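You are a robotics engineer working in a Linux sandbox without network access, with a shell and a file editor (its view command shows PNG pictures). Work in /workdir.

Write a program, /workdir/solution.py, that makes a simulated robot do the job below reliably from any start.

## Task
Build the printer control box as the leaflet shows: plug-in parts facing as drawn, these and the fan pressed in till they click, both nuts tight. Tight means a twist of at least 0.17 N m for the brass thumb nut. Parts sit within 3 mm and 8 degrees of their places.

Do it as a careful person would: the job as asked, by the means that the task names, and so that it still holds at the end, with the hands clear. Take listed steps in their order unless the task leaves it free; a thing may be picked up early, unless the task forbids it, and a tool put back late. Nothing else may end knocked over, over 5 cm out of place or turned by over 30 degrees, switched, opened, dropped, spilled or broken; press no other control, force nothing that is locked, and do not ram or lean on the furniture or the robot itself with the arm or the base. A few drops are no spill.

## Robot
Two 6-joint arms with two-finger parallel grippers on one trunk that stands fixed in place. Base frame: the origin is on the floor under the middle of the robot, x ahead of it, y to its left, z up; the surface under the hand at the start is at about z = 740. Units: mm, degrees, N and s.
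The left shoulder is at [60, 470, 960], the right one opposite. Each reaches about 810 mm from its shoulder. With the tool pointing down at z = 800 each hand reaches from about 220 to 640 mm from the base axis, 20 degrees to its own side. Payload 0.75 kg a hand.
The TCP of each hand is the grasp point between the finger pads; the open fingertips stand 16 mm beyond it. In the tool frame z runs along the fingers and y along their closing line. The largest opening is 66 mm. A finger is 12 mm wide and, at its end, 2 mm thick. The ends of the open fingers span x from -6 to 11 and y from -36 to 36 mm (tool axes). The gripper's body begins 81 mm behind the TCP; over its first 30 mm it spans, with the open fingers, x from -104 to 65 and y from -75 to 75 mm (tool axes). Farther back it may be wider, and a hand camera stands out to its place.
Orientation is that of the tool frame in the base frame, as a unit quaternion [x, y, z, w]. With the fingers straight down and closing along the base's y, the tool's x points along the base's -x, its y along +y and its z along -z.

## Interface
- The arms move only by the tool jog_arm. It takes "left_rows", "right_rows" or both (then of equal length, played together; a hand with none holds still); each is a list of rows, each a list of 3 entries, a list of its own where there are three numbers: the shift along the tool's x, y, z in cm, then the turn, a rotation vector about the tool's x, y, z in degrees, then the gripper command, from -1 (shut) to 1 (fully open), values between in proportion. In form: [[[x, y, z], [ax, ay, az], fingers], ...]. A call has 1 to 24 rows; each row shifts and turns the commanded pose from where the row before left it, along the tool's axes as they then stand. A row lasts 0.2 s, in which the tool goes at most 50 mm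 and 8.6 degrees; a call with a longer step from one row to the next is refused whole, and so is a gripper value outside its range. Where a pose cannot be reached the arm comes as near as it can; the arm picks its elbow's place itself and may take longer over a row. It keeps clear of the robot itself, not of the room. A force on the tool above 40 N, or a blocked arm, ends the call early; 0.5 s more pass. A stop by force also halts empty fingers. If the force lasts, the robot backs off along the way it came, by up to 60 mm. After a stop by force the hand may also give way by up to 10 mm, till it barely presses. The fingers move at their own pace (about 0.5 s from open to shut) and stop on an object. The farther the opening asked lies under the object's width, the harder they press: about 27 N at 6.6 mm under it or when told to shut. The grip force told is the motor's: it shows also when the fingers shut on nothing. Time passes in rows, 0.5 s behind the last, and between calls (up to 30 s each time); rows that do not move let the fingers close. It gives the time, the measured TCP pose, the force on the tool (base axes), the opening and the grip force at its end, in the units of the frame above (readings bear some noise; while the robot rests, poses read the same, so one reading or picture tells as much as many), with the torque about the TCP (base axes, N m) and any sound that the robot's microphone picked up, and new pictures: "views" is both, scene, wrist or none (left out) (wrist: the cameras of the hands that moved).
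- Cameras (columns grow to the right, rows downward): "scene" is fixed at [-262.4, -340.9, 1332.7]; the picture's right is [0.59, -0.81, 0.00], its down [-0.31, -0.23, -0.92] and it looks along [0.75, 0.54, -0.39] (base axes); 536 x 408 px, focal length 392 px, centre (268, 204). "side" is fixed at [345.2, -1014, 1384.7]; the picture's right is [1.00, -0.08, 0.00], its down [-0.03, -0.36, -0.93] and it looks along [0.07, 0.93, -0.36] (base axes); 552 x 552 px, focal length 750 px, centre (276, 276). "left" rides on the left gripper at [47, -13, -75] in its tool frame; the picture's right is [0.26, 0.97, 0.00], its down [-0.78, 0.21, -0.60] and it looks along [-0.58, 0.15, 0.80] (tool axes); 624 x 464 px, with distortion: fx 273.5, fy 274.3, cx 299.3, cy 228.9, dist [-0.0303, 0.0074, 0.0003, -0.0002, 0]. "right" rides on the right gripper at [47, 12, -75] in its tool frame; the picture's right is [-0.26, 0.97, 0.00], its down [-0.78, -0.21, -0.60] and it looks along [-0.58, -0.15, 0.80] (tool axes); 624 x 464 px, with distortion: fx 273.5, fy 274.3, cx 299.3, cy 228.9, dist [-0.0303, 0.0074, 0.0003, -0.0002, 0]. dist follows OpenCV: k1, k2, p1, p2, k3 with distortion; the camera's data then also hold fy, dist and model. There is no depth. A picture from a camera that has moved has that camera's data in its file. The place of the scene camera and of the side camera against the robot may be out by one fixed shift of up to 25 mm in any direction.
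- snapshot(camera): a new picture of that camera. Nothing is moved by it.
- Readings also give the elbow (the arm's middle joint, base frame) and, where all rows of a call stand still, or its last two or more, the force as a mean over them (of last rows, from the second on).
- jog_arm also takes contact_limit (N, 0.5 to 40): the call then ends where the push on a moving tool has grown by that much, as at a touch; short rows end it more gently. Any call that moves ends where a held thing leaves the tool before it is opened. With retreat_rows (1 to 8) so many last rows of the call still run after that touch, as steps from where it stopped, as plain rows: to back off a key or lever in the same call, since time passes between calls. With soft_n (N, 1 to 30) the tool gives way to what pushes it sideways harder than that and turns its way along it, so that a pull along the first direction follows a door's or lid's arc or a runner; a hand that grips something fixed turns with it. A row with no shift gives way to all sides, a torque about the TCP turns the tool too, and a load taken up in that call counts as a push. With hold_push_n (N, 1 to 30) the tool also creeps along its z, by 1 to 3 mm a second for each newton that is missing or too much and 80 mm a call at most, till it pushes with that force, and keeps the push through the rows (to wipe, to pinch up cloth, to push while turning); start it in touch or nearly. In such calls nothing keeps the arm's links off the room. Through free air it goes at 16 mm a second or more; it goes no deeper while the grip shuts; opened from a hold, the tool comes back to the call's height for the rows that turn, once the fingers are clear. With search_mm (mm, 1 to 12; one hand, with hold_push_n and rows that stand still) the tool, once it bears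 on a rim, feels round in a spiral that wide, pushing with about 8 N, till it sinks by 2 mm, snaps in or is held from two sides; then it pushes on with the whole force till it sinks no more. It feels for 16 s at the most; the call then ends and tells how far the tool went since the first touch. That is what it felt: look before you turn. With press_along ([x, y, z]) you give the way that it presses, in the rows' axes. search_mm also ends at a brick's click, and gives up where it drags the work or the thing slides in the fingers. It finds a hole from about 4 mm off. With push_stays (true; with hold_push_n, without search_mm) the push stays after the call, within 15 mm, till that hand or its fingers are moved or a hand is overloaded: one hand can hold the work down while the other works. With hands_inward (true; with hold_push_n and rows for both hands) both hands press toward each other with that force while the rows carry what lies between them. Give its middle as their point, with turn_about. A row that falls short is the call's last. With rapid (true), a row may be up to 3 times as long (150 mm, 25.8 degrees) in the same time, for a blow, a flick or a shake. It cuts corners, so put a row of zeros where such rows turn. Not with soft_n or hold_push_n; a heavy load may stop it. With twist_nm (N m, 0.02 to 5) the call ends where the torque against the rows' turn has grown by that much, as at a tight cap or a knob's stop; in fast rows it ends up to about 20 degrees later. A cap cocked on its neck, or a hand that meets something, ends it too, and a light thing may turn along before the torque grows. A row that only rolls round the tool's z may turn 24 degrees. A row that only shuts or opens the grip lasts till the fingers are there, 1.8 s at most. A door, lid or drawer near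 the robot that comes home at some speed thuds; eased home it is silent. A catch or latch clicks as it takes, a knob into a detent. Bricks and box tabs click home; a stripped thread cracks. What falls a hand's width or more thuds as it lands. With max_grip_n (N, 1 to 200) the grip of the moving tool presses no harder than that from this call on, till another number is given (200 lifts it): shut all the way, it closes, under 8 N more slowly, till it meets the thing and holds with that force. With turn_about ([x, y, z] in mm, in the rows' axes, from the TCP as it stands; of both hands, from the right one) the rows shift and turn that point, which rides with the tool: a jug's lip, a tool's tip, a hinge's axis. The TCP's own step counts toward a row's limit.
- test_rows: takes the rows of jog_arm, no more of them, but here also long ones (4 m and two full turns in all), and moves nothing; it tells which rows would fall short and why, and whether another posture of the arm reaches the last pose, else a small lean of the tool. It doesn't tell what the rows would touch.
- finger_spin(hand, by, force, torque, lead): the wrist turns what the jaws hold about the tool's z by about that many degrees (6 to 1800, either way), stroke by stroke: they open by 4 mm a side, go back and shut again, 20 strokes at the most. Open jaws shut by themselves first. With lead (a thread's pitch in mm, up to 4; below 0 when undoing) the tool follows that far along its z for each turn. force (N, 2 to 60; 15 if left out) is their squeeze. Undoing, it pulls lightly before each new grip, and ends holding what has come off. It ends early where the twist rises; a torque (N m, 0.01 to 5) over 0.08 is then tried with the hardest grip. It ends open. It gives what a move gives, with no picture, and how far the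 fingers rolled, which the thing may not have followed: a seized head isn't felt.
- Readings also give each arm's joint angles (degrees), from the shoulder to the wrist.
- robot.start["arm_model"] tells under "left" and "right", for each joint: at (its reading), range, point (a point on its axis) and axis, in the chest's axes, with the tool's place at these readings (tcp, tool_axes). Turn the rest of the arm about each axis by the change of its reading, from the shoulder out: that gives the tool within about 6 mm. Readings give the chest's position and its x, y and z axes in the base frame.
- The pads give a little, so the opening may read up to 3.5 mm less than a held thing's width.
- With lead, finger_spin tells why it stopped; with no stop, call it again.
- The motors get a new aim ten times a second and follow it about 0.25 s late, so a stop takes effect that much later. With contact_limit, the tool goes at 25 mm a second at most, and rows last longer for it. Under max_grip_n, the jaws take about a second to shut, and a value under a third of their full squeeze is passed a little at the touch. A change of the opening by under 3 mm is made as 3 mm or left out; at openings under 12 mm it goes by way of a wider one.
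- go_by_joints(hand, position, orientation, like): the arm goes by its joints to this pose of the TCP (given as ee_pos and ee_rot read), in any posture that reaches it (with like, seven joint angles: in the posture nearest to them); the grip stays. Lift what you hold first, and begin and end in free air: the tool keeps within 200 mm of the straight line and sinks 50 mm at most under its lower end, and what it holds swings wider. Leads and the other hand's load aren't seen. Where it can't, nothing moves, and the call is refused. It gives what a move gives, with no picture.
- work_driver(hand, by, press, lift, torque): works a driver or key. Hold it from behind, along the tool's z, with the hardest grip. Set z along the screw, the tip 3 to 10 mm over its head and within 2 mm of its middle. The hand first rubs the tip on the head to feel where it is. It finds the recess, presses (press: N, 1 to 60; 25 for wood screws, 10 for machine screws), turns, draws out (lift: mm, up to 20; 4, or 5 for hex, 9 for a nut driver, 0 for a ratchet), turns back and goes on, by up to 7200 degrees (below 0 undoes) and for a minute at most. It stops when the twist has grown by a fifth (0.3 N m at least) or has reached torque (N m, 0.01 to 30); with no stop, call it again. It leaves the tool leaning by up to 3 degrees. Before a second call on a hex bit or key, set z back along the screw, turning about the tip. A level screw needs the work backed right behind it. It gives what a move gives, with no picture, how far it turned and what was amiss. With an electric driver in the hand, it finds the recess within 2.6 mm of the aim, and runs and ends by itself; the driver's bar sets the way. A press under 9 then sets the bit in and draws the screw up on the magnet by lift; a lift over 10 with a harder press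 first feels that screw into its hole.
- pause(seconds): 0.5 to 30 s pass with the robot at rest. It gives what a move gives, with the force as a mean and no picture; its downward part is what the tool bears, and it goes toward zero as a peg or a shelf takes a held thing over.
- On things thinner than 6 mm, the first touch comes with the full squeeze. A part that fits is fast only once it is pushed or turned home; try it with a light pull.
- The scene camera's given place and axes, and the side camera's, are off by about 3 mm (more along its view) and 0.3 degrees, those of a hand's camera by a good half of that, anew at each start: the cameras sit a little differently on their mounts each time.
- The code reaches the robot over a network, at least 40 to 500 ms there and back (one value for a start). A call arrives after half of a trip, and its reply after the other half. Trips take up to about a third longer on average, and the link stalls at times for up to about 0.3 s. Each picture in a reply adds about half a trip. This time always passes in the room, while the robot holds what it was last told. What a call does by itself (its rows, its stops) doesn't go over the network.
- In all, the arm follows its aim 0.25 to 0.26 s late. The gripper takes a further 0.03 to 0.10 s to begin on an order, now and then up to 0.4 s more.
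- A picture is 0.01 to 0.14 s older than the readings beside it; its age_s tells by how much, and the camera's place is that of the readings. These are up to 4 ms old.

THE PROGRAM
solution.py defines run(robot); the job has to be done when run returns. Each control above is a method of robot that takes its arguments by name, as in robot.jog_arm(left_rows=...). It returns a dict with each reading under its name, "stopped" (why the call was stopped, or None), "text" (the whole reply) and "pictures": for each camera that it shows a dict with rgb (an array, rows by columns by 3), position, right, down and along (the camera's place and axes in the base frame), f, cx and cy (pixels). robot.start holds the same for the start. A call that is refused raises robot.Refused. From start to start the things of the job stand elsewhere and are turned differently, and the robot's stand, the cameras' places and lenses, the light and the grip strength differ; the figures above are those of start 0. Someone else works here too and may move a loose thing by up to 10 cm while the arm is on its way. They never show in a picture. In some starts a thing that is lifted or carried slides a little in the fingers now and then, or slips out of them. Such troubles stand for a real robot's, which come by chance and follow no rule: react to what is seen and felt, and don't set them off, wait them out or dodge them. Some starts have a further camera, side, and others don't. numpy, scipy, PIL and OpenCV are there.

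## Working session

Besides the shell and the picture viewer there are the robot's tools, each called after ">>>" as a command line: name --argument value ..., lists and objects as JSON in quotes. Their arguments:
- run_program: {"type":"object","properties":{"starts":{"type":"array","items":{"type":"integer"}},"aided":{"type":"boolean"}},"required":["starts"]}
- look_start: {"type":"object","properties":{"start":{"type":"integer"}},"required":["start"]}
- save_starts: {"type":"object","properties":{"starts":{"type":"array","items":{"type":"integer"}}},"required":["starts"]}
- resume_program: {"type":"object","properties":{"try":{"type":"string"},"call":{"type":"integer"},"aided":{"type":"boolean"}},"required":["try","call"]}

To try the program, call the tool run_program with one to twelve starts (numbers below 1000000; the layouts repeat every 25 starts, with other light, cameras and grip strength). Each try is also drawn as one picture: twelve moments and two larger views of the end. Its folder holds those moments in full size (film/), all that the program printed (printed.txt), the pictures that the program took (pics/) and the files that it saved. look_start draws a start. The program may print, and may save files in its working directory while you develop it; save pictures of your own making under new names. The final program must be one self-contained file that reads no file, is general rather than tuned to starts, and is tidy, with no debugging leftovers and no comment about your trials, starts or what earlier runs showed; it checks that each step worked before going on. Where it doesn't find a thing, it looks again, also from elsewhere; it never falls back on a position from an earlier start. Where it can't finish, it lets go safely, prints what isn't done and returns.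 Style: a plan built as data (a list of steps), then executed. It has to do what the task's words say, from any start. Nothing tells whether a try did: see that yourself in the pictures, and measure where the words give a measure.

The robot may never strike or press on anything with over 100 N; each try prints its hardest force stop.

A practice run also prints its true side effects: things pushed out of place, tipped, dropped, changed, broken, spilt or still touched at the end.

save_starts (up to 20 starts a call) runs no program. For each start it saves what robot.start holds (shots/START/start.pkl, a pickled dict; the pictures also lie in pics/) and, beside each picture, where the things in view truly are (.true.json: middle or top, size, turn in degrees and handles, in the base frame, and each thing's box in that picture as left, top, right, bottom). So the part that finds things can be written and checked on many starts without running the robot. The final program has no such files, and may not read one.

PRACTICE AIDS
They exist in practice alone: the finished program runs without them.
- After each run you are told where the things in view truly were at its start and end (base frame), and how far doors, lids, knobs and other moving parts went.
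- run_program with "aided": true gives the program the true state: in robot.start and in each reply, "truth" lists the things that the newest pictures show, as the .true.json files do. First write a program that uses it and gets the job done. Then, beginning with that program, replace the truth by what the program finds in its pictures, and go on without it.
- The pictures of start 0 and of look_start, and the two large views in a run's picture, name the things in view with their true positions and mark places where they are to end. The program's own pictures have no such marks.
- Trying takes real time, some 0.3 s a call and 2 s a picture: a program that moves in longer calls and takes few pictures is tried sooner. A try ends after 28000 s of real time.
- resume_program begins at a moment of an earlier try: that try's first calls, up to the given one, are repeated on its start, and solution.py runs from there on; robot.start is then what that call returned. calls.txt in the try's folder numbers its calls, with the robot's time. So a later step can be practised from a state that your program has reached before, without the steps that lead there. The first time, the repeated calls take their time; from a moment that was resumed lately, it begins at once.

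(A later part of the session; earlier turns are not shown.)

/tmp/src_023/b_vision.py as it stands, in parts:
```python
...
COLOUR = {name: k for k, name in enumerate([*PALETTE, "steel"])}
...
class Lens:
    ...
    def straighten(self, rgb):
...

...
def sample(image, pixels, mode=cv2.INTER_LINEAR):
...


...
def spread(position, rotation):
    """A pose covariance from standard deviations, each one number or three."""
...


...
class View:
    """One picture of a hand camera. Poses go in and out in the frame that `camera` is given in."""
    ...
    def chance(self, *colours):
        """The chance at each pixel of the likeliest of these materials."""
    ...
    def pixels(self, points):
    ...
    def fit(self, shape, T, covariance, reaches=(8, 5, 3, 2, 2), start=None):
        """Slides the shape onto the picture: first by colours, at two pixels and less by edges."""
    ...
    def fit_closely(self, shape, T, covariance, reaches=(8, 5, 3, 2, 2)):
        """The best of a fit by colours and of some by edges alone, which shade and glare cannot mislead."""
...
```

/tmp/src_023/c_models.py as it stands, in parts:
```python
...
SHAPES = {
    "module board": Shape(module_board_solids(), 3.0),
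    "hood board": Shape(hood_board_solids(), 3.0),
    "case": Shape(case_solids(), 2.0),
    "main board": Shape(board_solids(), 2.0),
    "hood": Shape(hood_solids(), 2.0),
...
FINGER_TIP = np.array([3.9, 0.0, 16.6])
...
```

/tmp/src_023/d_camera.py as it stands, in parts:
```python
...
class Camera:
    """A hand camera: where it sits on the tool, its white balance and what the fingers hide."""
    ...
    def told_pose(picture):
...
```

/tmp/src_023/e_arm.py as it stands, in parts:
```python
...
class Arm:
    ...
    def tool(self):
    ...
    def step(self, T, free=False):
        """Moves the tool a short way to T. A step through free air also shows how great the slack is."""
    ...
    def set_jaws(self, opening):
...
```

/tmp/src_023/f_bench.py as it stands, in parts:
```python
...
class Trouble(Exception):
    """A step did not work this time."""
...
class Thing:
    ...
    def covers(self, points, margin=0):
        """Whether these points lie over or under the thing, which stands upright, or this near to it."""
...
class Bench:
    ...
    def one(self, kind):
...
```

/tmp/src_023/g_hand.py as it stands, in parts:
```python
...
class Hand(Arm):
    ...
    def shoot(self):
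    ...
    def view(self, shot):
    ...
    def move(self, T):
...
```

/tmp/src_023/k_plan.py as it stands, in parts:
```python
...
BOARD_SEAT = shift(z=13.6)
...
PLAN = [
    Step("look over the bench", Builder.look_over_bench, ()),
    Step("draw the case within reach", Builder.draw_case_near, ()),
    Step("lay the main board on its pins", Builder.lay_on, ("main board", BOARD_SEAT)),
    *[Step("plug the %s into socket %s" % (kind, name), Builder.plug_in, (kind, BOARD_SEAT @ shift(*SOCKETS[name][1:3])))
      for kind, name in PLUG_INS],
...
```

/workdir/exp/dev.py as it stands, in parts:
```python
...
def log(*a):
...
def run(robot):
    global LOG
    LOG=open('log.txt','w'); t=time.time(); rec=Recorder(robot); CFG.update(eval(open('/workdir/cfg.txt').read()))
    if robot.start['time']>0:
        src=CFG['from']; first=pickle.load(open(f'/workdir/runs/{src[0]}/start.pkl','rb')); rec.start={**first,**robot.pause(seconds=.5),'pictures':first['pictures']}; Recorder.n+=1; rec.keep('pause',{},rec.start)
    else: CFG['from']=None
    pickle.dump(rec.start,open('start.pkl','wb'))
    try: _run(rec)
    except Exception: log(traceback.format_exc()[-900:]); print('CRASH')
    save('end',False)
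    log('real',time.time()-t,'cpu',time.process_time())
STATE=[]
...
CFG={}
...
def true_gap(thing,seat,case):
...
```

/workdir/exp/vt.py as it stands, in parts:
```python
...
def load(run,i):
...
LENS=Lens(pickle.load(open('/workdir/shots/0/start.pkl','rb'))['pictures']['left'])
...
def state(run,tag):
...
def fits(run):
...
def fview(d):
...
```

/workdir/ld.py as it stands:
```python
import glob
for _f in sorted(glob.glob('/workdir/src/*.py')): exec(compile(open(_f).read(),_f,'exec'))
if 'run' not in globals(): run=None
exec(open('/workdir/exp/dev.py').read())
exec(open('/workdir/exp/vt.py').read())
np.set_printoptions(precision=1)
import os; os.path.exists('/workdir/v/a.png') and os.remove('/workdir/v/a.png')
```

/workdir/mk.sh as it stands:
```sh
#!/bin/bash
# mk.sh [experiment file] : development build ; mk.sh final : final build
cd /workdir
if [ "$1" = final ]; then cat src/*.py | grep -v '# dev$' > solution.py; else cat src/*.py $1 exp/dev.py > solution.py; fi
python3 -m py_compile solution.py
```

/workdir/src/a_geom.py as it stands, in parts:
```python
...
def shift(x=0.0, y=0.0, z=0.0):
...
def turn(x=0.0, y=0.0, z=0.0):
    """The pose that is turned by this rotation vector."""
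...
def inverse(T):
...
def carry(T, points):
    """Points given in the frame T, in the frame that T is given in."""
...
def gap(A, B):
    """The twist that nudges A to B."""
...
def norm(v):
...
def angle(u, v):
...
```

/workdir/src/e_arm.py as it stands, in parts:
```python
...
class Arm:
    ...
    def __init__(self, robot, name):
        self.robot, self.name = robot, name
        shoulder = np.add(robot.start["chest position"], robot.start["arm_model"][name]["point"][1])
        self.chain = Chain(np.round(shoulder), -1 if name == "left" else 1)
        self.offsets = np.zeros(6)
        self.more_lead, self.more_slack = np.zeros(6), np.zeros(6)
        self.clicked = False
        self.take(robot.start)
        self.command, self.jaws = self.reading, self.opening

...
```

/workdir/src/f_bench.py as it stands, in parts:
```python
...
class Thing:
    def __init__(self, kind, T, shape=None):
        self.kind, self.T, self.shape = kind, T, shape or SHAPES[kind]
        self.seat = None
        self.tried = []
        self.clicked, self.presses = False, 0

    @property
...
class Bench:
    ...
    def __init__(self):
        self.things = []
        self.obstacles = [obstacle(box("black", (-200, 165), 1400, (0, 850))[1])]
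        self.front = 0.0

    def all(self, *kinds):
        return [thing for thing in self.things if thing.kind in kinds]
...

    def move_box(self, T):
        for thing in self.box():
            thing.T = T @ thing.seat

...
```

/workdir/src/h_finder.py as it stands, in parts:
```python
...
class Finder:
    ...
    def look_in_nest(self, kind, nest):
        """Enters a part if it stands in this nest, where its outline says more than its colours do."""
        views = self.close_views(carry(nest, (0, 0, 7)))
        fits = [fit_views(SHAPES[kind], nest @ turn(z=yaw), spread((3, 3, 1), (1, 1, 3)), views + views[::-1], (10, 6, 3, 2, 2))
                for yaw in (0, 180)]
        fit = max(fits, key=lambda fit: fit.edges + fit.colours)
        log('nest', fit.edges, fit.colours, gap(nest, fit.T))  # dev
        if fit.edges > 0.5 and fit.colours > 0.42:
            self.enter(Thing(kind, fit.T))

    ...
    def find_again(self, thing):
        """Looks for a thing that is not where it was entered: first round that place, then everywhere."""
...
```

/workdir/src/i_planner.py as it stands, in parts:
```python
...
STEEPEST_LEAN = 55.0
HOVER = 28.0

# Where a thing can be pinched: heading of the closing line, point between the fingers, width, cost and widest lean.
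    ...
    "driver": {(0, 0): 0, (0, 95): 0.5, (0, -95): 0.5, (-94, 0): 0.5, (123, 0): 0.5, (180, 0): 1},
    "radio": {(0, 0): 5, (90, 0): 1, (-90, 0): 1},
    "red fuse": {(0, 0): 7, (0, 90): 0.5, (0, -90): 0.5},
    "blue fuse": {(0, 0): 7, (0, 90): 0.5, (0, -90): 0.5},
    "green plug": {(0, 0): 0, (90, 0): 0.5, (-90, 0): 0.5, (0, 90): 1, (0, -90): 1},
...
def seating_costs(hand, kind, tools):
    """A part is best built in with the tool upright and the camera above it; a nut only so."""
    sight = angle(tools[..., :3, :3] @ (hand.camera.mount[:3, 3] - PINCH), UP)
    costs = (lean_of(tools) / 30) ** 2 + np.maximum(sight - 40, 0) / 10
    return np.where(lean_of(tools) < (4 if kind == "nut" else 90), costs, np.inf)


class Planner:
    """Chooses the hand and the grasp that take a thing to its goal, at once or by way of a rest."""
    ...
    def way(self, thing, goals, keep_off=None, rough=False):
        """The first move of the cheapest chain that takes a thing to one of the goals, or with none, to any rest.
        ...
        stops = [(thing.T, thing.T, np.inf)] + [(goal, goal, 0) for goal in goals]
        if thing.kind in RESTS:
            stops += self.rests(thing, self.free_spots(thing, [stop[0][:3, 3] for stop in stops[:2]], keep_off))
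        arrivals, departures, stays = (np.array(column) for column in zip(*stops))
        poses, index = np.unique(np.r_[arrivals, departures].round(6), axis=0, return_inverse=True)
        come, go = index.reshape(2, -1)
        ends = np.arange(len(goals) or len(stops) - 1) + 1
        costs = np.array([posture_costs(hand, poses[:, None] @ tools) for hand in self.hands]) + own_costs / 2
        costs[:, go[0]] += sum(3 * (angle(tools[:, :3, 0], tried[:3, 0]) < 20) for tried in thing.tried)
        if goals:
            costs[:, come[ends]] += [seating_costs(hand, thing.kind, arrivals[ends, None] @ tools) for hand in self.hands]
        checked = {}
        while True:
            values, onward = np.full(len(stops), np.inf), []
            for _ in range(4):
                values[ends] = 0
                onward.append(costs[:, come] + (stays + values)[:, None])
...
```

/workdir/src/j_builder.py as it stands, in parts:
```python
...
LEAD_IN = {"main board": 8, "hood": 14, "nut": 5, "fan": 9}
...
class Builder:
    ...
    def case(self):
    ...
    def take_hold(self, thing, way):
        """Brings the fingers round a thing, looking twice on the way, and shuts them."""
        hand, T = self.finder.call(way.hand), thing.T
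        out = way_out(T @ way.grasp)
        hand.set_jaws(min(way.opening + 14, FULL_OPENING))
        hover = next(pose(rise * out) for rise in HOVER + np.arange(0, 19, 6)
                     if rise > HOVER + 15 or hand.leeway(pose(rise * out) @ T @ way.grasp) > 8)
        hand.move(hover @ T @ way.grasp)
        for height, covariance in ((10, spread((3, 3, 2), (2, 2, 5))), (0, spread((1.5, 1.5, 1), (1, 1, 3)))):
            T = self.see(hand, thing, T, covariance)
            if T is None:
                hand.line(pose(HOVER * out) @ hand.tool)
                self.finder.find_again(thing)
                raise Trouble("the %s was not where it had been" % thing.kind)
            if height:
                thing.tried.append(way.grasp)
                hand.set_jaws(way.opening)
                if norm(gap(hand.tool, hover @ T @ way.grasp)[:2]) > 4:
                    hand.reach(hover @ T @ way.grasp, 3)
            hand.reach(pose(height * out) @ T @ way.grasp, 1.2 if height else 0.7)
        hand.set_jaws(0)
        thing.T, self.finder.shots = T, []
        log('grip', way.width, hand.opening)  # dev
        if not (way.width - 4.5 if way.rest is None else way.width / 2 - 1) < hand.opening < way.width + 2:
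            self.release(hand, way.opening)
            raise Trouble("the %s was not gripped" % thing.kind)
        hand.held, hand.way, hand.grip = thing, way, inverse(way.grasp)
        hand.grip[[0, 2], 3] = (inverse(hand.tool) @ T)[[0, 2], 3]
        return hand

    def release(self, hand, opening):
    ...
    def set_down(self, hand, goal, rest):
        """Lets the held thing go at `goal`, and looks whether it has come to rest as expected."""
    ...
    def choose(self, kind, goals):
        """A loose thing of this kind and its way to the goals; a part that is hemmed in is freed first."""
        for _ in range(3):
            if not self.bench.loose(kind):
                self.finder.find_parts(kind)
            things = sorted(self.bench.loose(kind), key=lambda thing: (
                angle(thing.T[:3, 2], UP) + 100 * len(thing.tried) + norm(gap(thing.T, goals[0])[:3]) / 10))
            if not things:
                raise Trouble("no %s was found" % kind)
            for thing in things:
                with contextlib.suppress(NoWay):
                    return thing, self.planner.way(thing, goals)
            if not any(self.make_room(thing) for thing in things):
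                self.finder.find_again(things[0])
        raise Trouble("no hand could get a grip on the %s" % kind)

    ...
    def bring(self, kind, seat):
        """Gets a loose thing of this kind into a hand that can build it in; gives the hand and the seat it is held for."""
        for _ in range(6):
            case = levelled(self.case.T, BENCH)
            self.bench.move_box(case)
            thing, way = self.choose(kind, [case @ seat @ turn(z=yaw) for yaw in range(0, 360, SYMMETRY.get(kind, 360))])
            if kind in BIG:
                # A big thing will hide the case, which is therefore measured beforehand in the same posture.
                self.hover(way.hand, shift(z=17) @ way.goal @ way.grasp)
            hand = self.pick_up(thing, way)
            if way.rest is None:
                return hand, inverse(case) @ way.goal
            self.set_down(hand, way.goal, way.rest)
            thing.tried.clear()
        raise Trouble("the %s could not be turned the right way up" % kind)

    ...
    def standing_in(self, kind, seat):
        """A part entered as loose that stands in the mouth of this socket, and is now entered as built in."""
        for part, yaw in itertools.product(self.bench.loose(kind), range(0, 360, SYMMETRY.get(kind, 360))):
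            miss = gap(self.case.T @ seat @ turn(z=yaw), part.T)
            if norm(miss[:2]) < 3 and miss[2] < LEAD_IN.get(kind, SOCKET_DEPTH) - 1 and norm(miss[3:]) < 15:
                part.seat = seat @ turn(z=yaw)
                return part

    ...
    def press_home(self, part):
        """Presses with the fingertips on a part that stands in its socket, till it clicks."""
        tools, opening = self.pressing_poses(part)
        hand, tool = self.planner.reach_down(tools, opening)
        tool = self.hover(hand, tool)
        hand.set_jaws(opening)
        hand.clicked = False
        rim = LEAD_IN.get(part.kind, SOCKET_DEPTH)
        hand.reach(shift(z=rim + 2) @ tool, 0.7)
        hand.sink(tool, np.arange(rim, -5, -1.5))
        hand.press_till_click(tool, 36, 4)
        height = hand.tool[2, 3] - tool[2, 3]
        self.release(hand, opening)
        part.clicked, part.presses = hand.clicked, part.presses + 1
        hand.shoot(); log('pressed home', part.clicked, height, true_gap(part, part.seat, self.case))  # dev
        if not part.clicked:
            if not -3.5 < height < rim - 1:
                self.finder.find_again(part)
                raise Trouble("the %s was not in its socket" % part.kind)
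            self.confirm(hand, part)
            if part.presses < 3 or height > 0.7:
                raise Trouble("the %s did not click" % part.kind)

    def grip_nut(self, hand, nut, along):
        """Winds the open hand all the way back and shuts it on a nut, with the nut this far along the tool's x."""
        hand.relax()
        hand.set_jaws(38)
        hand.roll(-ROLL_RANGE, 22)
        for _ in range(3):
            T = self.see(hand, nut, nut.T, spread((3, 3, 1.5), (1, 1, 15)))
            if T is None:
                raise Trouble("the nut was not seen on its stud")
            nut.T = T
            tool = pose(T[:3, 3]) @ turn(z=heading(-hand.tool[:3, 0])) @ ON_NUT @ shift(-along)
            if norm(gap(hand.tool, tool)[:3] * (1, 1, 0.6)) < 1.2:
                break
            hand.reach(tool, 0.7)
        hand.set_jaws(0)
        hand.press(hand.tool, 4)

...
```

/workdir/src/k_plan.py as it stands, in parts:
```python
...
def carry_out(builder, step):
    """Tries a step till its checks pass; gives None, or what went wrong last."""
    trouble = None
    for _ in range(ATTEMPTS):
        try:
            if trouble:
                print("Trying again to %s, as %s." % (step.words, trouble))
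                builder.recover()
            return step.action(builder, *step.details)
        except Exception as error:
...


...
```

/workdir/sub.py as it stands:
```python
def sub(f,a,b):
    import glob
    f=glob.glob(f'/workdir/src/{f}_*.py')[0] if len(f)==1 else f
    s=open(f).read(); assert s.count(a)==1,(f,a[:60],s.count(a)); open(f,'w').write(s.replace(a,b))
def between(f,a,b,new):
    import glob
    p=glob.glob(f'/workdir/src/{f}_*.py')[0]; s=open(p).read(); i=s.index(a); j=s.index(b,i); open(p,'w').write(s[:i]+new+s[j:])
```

View /workdir/v/a.png

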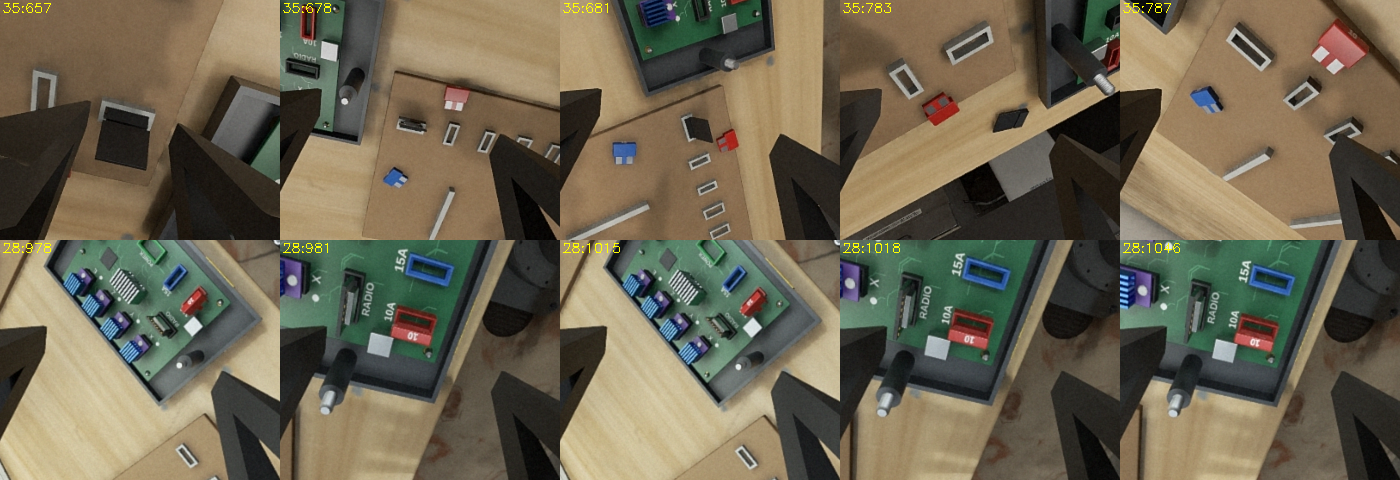

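```bash
cd /workdir && export OMP_NUM_THREADS=1; cat > exp/m34.py <<'E'
exec(open('/workdir/ld.py').read())
import json
def rawview(run,n):
    j=glob.glob(f'runs/{run}/pics/{n:03d}_*.json')[0]; p=json.load(open(j)); p['rgb']=cv2.imread(j[:-4]+'png')[...,::-1].copy(); L=Lens(p); im=L.straighten(p['rgb'])
    h=np.zeros(im.shape[:2],bool); h[300:]=True
    return View(L,im,Camera.told_pose(p),h)
def test(v,sh,T):
    F=[v.fit_closely(sh,T@shift(x,y),spread((1.5,1.5,3),4),(12,8,5,3,2,2)) for x,y in ((0,0),(7,0),(-7,0),(0,9),(0,-9))]
    k=np.argmax([f.edges+f.colours for f in F])
    return ' '.join(f'{f.edges+f.colours:.2f}' for f in F)+f' best {gap(T,F[k].T)[:3]}', norm(gap(T,F[k].T)[:2])
if __name__=='__main__':
  for n in (974,981,1011,1046):
    v=rawview('023_start28',n); sh=SHAPES['main board']
    B=max((v.fit(sh,shift(400+x,62+y,753.6)@turn(z=-90),spread(15,5),(16,12,8,5,3,2,2)) for x in(-15,0,15) for y in(-15,0,15)),key=lambda f:f.edges+f.colours)
    print(n,f'{B.edges:.2f}',test(v,SHAPES['red fuse'],B.T@shift(-48,-32))[0])
  for d in sorted(glob.glob('/workdir/runs/022_start*')):
    run=d.split('/')[-1]; LENS=Lens(pickle.load(open(d+"/start.pkl","rb"))["pictures"]["left"]); FF=fits(run); step=None
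    for l in open(d+'/log.txt'):
        if '== STEP' in l: step=int(l.split()[3])
        if 'released False' in l and step<12:
            n=int(l.split()[0][1:]); f=next(f for f in FF if f['n']>n and f['tag']=='box'); kind,seat=PLAN[step].details
            s,m=test(fview(f),SHAPES[kind],f['T']@inverse(BOARD_SEAT)@seat)
            print(run[9:],step,s if m>2 else 'ok',end='; ')
E
python3 exp/m34.py
```

```text
974 0.53 1.60 1.37 1.72 1.08 0.93 best [-0.   3.2 -4.4]
981 0.54 1.54 1.09 1.67 0.98 0.83 best [ 0.1  3.  -4.7]
1011 0.53 1.57 1.46 1.66 1.10 0.92 best [ 0.1  3.  -5. ]
1046 0.55 1.61 1.45 1.66 1.07 0.88 best [-0.5  3.1 -4.8]
10 6 ok; 10 8 ok; 10 9 1.69 1.59 0.47 0.99 1.01 best [ 0.6 -2.1 -0. ]; 29 6 ok; 29 9 1.62 1.64 0.79 1.01 1.01 best [ 1.8 -5.5  2. ]; 3 6 1.26 1.26 1.18 0.75 0.67 best [-0.4 -2.3 -4.2]; 3 10 1.81 1.19 1.43 0.79 1.02 best [-1.1  1.9  1.3]; 36 6 ok; 36 8 ok; 5 6 ok; 6 8 ok; 7 6 ok; 7 8 1.74 1.71 1.75 0.98 1.00 best [-0.9  2.  -2.4]; 7 9 ok; 8 3 ok; 8 6 ok; 8 8 ok; 
```

```bash
cd /workdir && grep -n "tried" src/*.py | cut -c1-170; cat > /tmp/e6.py <<'E'
exec(open('/workdir/sub.py').read())
between('j',"        height = hand.tool[2, 3] - tool[2, 3]\n        self.release(hand, opening)","    def grip_nut",'''        height = hand.tool[2, 3] - tool[2, 3]  # dev
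        self.release(hand, opening)
        part.clicked = hand.clicked
        hand.shoot(); log('pressed home', part.clicked, height, true_gap(part, part.seat, self.case))  # dev
        if not part.clicked:
            self.finder.find_again(part)
            raise Trouble("the %s did not click" % part.kind)

''')
sub('f',"""        self.tried = []
        self.clicked, self.presses = False, 0
""","""        self.clicked = False
""")
sub('f',"""        self.front = 0.0
""","""        self.front = 0.0
        self.tried = []
""")
sub('f',"""    def move_box(self, T):""",'''    def grips_tried(self, thing):
        """The tool poses in which a grip has been tried where this thing lies."""
        return [tool for kind, tool in self.tried if kind == thing.kind and thing.covers(carry(tool, FINGER_TIP), 10)]

    def move_box(self, T):''')
sub('f',"thing.covers(carry(tool, FINGER_TIP), 10)]","norm(carry(tool, FINGER_TIP) - thing.middle) < 25]")
sub('i',"sum(3 * (angle(tools[:, :3, 0], tried[:3, 0]) < 20) for tried in thing.tried)",
 "sum(3 * (angle((thing.T @ tools)[:, :3, 0], tried[:3, 0]) < 20)\n                               for tried in self.bench.grips_tried(thing))")
sub('j',"100 * len(thing.tried) + norm(gap(thing.T, goals[0])[:3]) / 10","100 * len(self.bench.grips_tried(thing)) + norm(gap(thing.T, goals[0])[:3]) / 10")
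sub('j',"            thing.tried.clear()\n","")
sub('j',"                thing.tried.append(way.grasp)\n","")
sub('j',"""        hand.move(hover @ T @ way.grasp)
""","""        self.bench.tried.append((thing.kind, T @ way.grasp))
        hand.move(hover @ T @ way.grasp)
""")
sub('j',"""            self.release(hand, way.opening)
            raise Trouble("the %s was not gripped" % thing.kind)""","""            self.release(hand, way.opening)
            self.finder.find_again(thing)
            raise Trouble("the %s was not gripped" % thing.kind)""")
sub('j',"if norm(miss[:2]) < 3 and miss[2] < LEAD_IN","if norm(miss[:2]) < 4 and miss[2] < LEAD_IN")
sub('i','"radio": {(0, 0): 5, (90, 0): 1, (-90, 0): 1}','"radio": {(0, 0): 8, (90, 0): 6, (-90, 0): 6}')
sub('i','"red fuse": {(0, 0): 7,','"red fuse": {(0, 0): 1,')
sub('i','"blue fuse": {(0, 0): 7,','"blue fuse": {(0, 0): 1,')
sub('i','''with the tool upright and the camera above it; a nut only so."""''','''with the tool upright and the camera above it; a nut or a fuse only so."""''')
sub('i','(4 if kind == "nut" else 90)','SEATING_LEANS.get(kind, STEEPEST_LEAN)')
sub('i','HOVER = 28.0\n','SEATING_LEANS = {"nut": 4.0, "red fuse": 17.0, "blue fuse": 17.0}\nHOVER = 28.0\n')
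sub('h',"""        log('nest', fit.edges, fit.colours, gap(nest, fit.T))  # dev
        if fit.edges > 0.5 and fit.colours > 0.42:
""","""        top = carry(fit.T, SHAPES[kind].middle + SHAPES[kind].half * np.linspace((-0.8, 0, 0.8), (0.8, 0, 0.8), 9))
        bare = max(sample(view.chance(COLOUR["fibre"], COLOUR["wood"]), view.pixels(top[None])).mean() for view in views)
        log('nest', fit.edges, fit.colours, bare, gap(nest, fit.T))  # dev
        if fit.edges > 0.5 and fit.colours > 0.42 and bare < 0.45:
""")
E
python3 /tmp/e6.py; ./mk.sh final; python3 exp/unused.py; sed -n '/def confirm/,/return miss/p' src/j_builder.py | tail -8
```

```text
src/f_bench.py:22:        self.tried = []
src/i_planner.py:188:        costs[:, go[0]] += sum(3 * (angle(tools[:, :3, 0], tried[:3, 0]) < 20) for tried in thing.tried)
src/j_builder.py:12:# The twists tried on a nut, in N m: the later ones are for a grip that slips before the first is reached.
src/j_builder.py:78:                thing.tried.append(way.grasp)
src/j_builder.py:182:                angle(thing.T[:3, 2], UP) + 100 * len(thing.tried) + norm(gap(thing.T, goals[0])[:3]) / 10))
src/j_builder.py:214:            thing.tried.clear()
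unused ['_', 'run']
undefined {'error'}
long [] 2156
        log('confirm', thing.kind, fit.edges, fit.colours, miss, 'true', true_gap(thing, seat, self.case))  # dev
        dump('seat', hand, thing, fit)  # dev
        level = norm(miss[3:5]) < (15 if thing.kind in SMALL else 2.5)
        if not (shown(fit) and level and norm(miss[:2]) < 4 and -4 < miss[2] < 6.5):
            self.finder.find_again(thing)
            raise Trouble("the %s was not on its seat" % thing.kind)
        thing.T, thing.seat = T, seat
        return miss[2]
```

```bash
cd /workdir && cat > /tmp/e7.py <<'E'
exec(open('/workdir/sub.py').read())
sub('f',"[tool for kind, tool in self.tried if kind == thing.kind and norm(","[tool for tool in self.tried if norm(")
sub('f',"The tool poses in which a grip has been tried where this thing lies.","The tool poses of the grips that came to nothing where this thing lies.")
sub('j',"self.bench.tried.append((thing.kind, T @ way.grasp))","self.bench.tried.append(T @ way.grasp)")
sub('j',"""            self.set_down(hand, way.goal, way.rest)
        raise""","""            self.set_down(hand, way.goal, way.rest)
            self.bench.tried.pop()
        raise""")
sub('k',"""    trouble = None
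""","""    trouble = None
    builder.bench.tried.clear()
""")
s=open('exp/dev.py').read()
s+='''
_enter=Builder.enter
DROPS={}
def _e(b,hand,seat,went_in):
    if CFG.get('drops'):
        if not DROPS:
            rng=DROPS['rng']=np.random.default_rng(int(abs(sum(b.robot.start['left_ee_pos']))*10)); DROPS['at']=set(rng.choice(CFG['drops'][1],CFG['drops'][0],replace=False).tolist())
        if STEP[0] in DROPS['at']:
            DROPS['at'].remove(STEP[0]); off=DROPS['rng'].uniform(7,25)*turn(z=DROPS['rng'].uniform(0,360))[:2,0]
            hand.move(shift(*off,LEAD_IN.get(hand.held.kind,6)+22)@b.case.T@seat@inverse(hand.grip)); log('TROUBLE INJECTED',off); hand.set_jaws(hand.opening+12); hand.step(shift(z=12)@hand.tool); hand.set_jaws(0)
    return _enter(b,hand,seat,went_in)
Builder.enter=_e
STEP=[0]
'''
s=s.replace("    src=CFG['from']\n    if not STATE:","    src=CFG['from']; STEP[0]=number\n    if not STATE:")
open('exp/dev.py','w').write(s)
E
python3 /tmp/e7.py; ./mk.sh; echo "{'cap':3400,'drops':(2,[3,4,5,6,7,8,9,10,11,13,15,17])}" > cfg.txt; export OMP_NUM_THREADS=1; cat > exp/m35.py <<'E'
exec(open('/workdir/ld.py').read())
def log(*a): print(*[round(v,1) if isinstance(v,float) else v for v in a])
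for r in (3,5,7,8,10,25,27,29):
    f=state(f'022_start{r}',8); p=Planner(f.bench,f.hands); case=f.bench.one('case').T
    for st in (8,9):
        kind,seat=PLAN[st].details
        try: p.way(f.bench.one(kind),[case@seat@turn(z=y) for y in (0,180)])
        except Exception as e: print(r,repr(e))
E
python3 exp/m35.py 2>&1 | sed "s/'//g" | cut -c1-190
```

```text
3 NoWay(no hand could get a grip on the red fuse)
way blue fuse 90 5.7 [(left, 19, 35, 55, [496, 416, 748], 0), (left, 19, 0, 0, [361, 90, 754], 0)] 4
way red fuse 87 4.9 [(left, 19, 42, 45, [508, 404, 748], 0), (left, 19, 0, 0, [370, 108, 753], 0)] 18
way blue fuse 88 5.0 [(left, 19, 43, 45, [508, 272, 748], 0), (left, 19, 0, 0, [371, 84, 753], 0)] 18
way red fuse 89 5.0 [(left, 19, 34, 55, [460, 224, 748], 0), (left, 19, 0, 0, [318, 107, 753], 0)] 20
way blue fuse 89 5.6 [(left, 19, 34, 55, [340, 236, 740], 0), (left, 19, 0, 0, [318, 83, 752], 0)] 30
way red fuse 87 8.1 [(left, 19, 17, 14, [479, 407, 750], 90), (left, 19, 44, 45, [484, 416, 748], 0), (left, 19, 0, 0, [317, 113, 754], 0)] 145
way blue fuse 114 8.7 [(left, 19, 34, 10, [343, 303, 742], 90), (left, 19, 45, 45, [352, 308, 740], 0), (left, 19, 0, 0, [318, 89, 754], 0)] 267
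way red fuse 89 5.0 [(left, 19, 44, 45, [304, 224, 740], 0), (left, 19, 0, 0, [316, 106, 754], 0)] 16
way blue fuse 90 5.1 [(left, 19, 35, 55, [448, 200, 748], 0), (left, 19, 0, 0, [316, 82, 754], 0)] 16
way red fuse 88 5.0 [(left, 19, 43, 45, [400, 332, 748], 0), (left, 19, 0, 0, [316, 207, 754], 0)] 11
25 NoWay(no hand could get a grip on the blue fuse)
way red fuse 112 12.8 [(left, 19, 12, 35, [568, 245, 750], 90), (left, 19, 0, 0, [572, 227, 750], 90), (left, 19, 44, 45, [568, 236, 748], 0), (left, 19, 0, 0, [377, 109, 753], 0)] 249
way blue fuse 87 4.9 [(left, 19, 42, 45, [400, 200, 740], 0), (left, 19, 0, 0, [378, 85, 753], 0)] 18
29 NoWay(no hand could get a grip on the red fuse)
29 NoWay(no hand could get a grip on the blue fuse)
```

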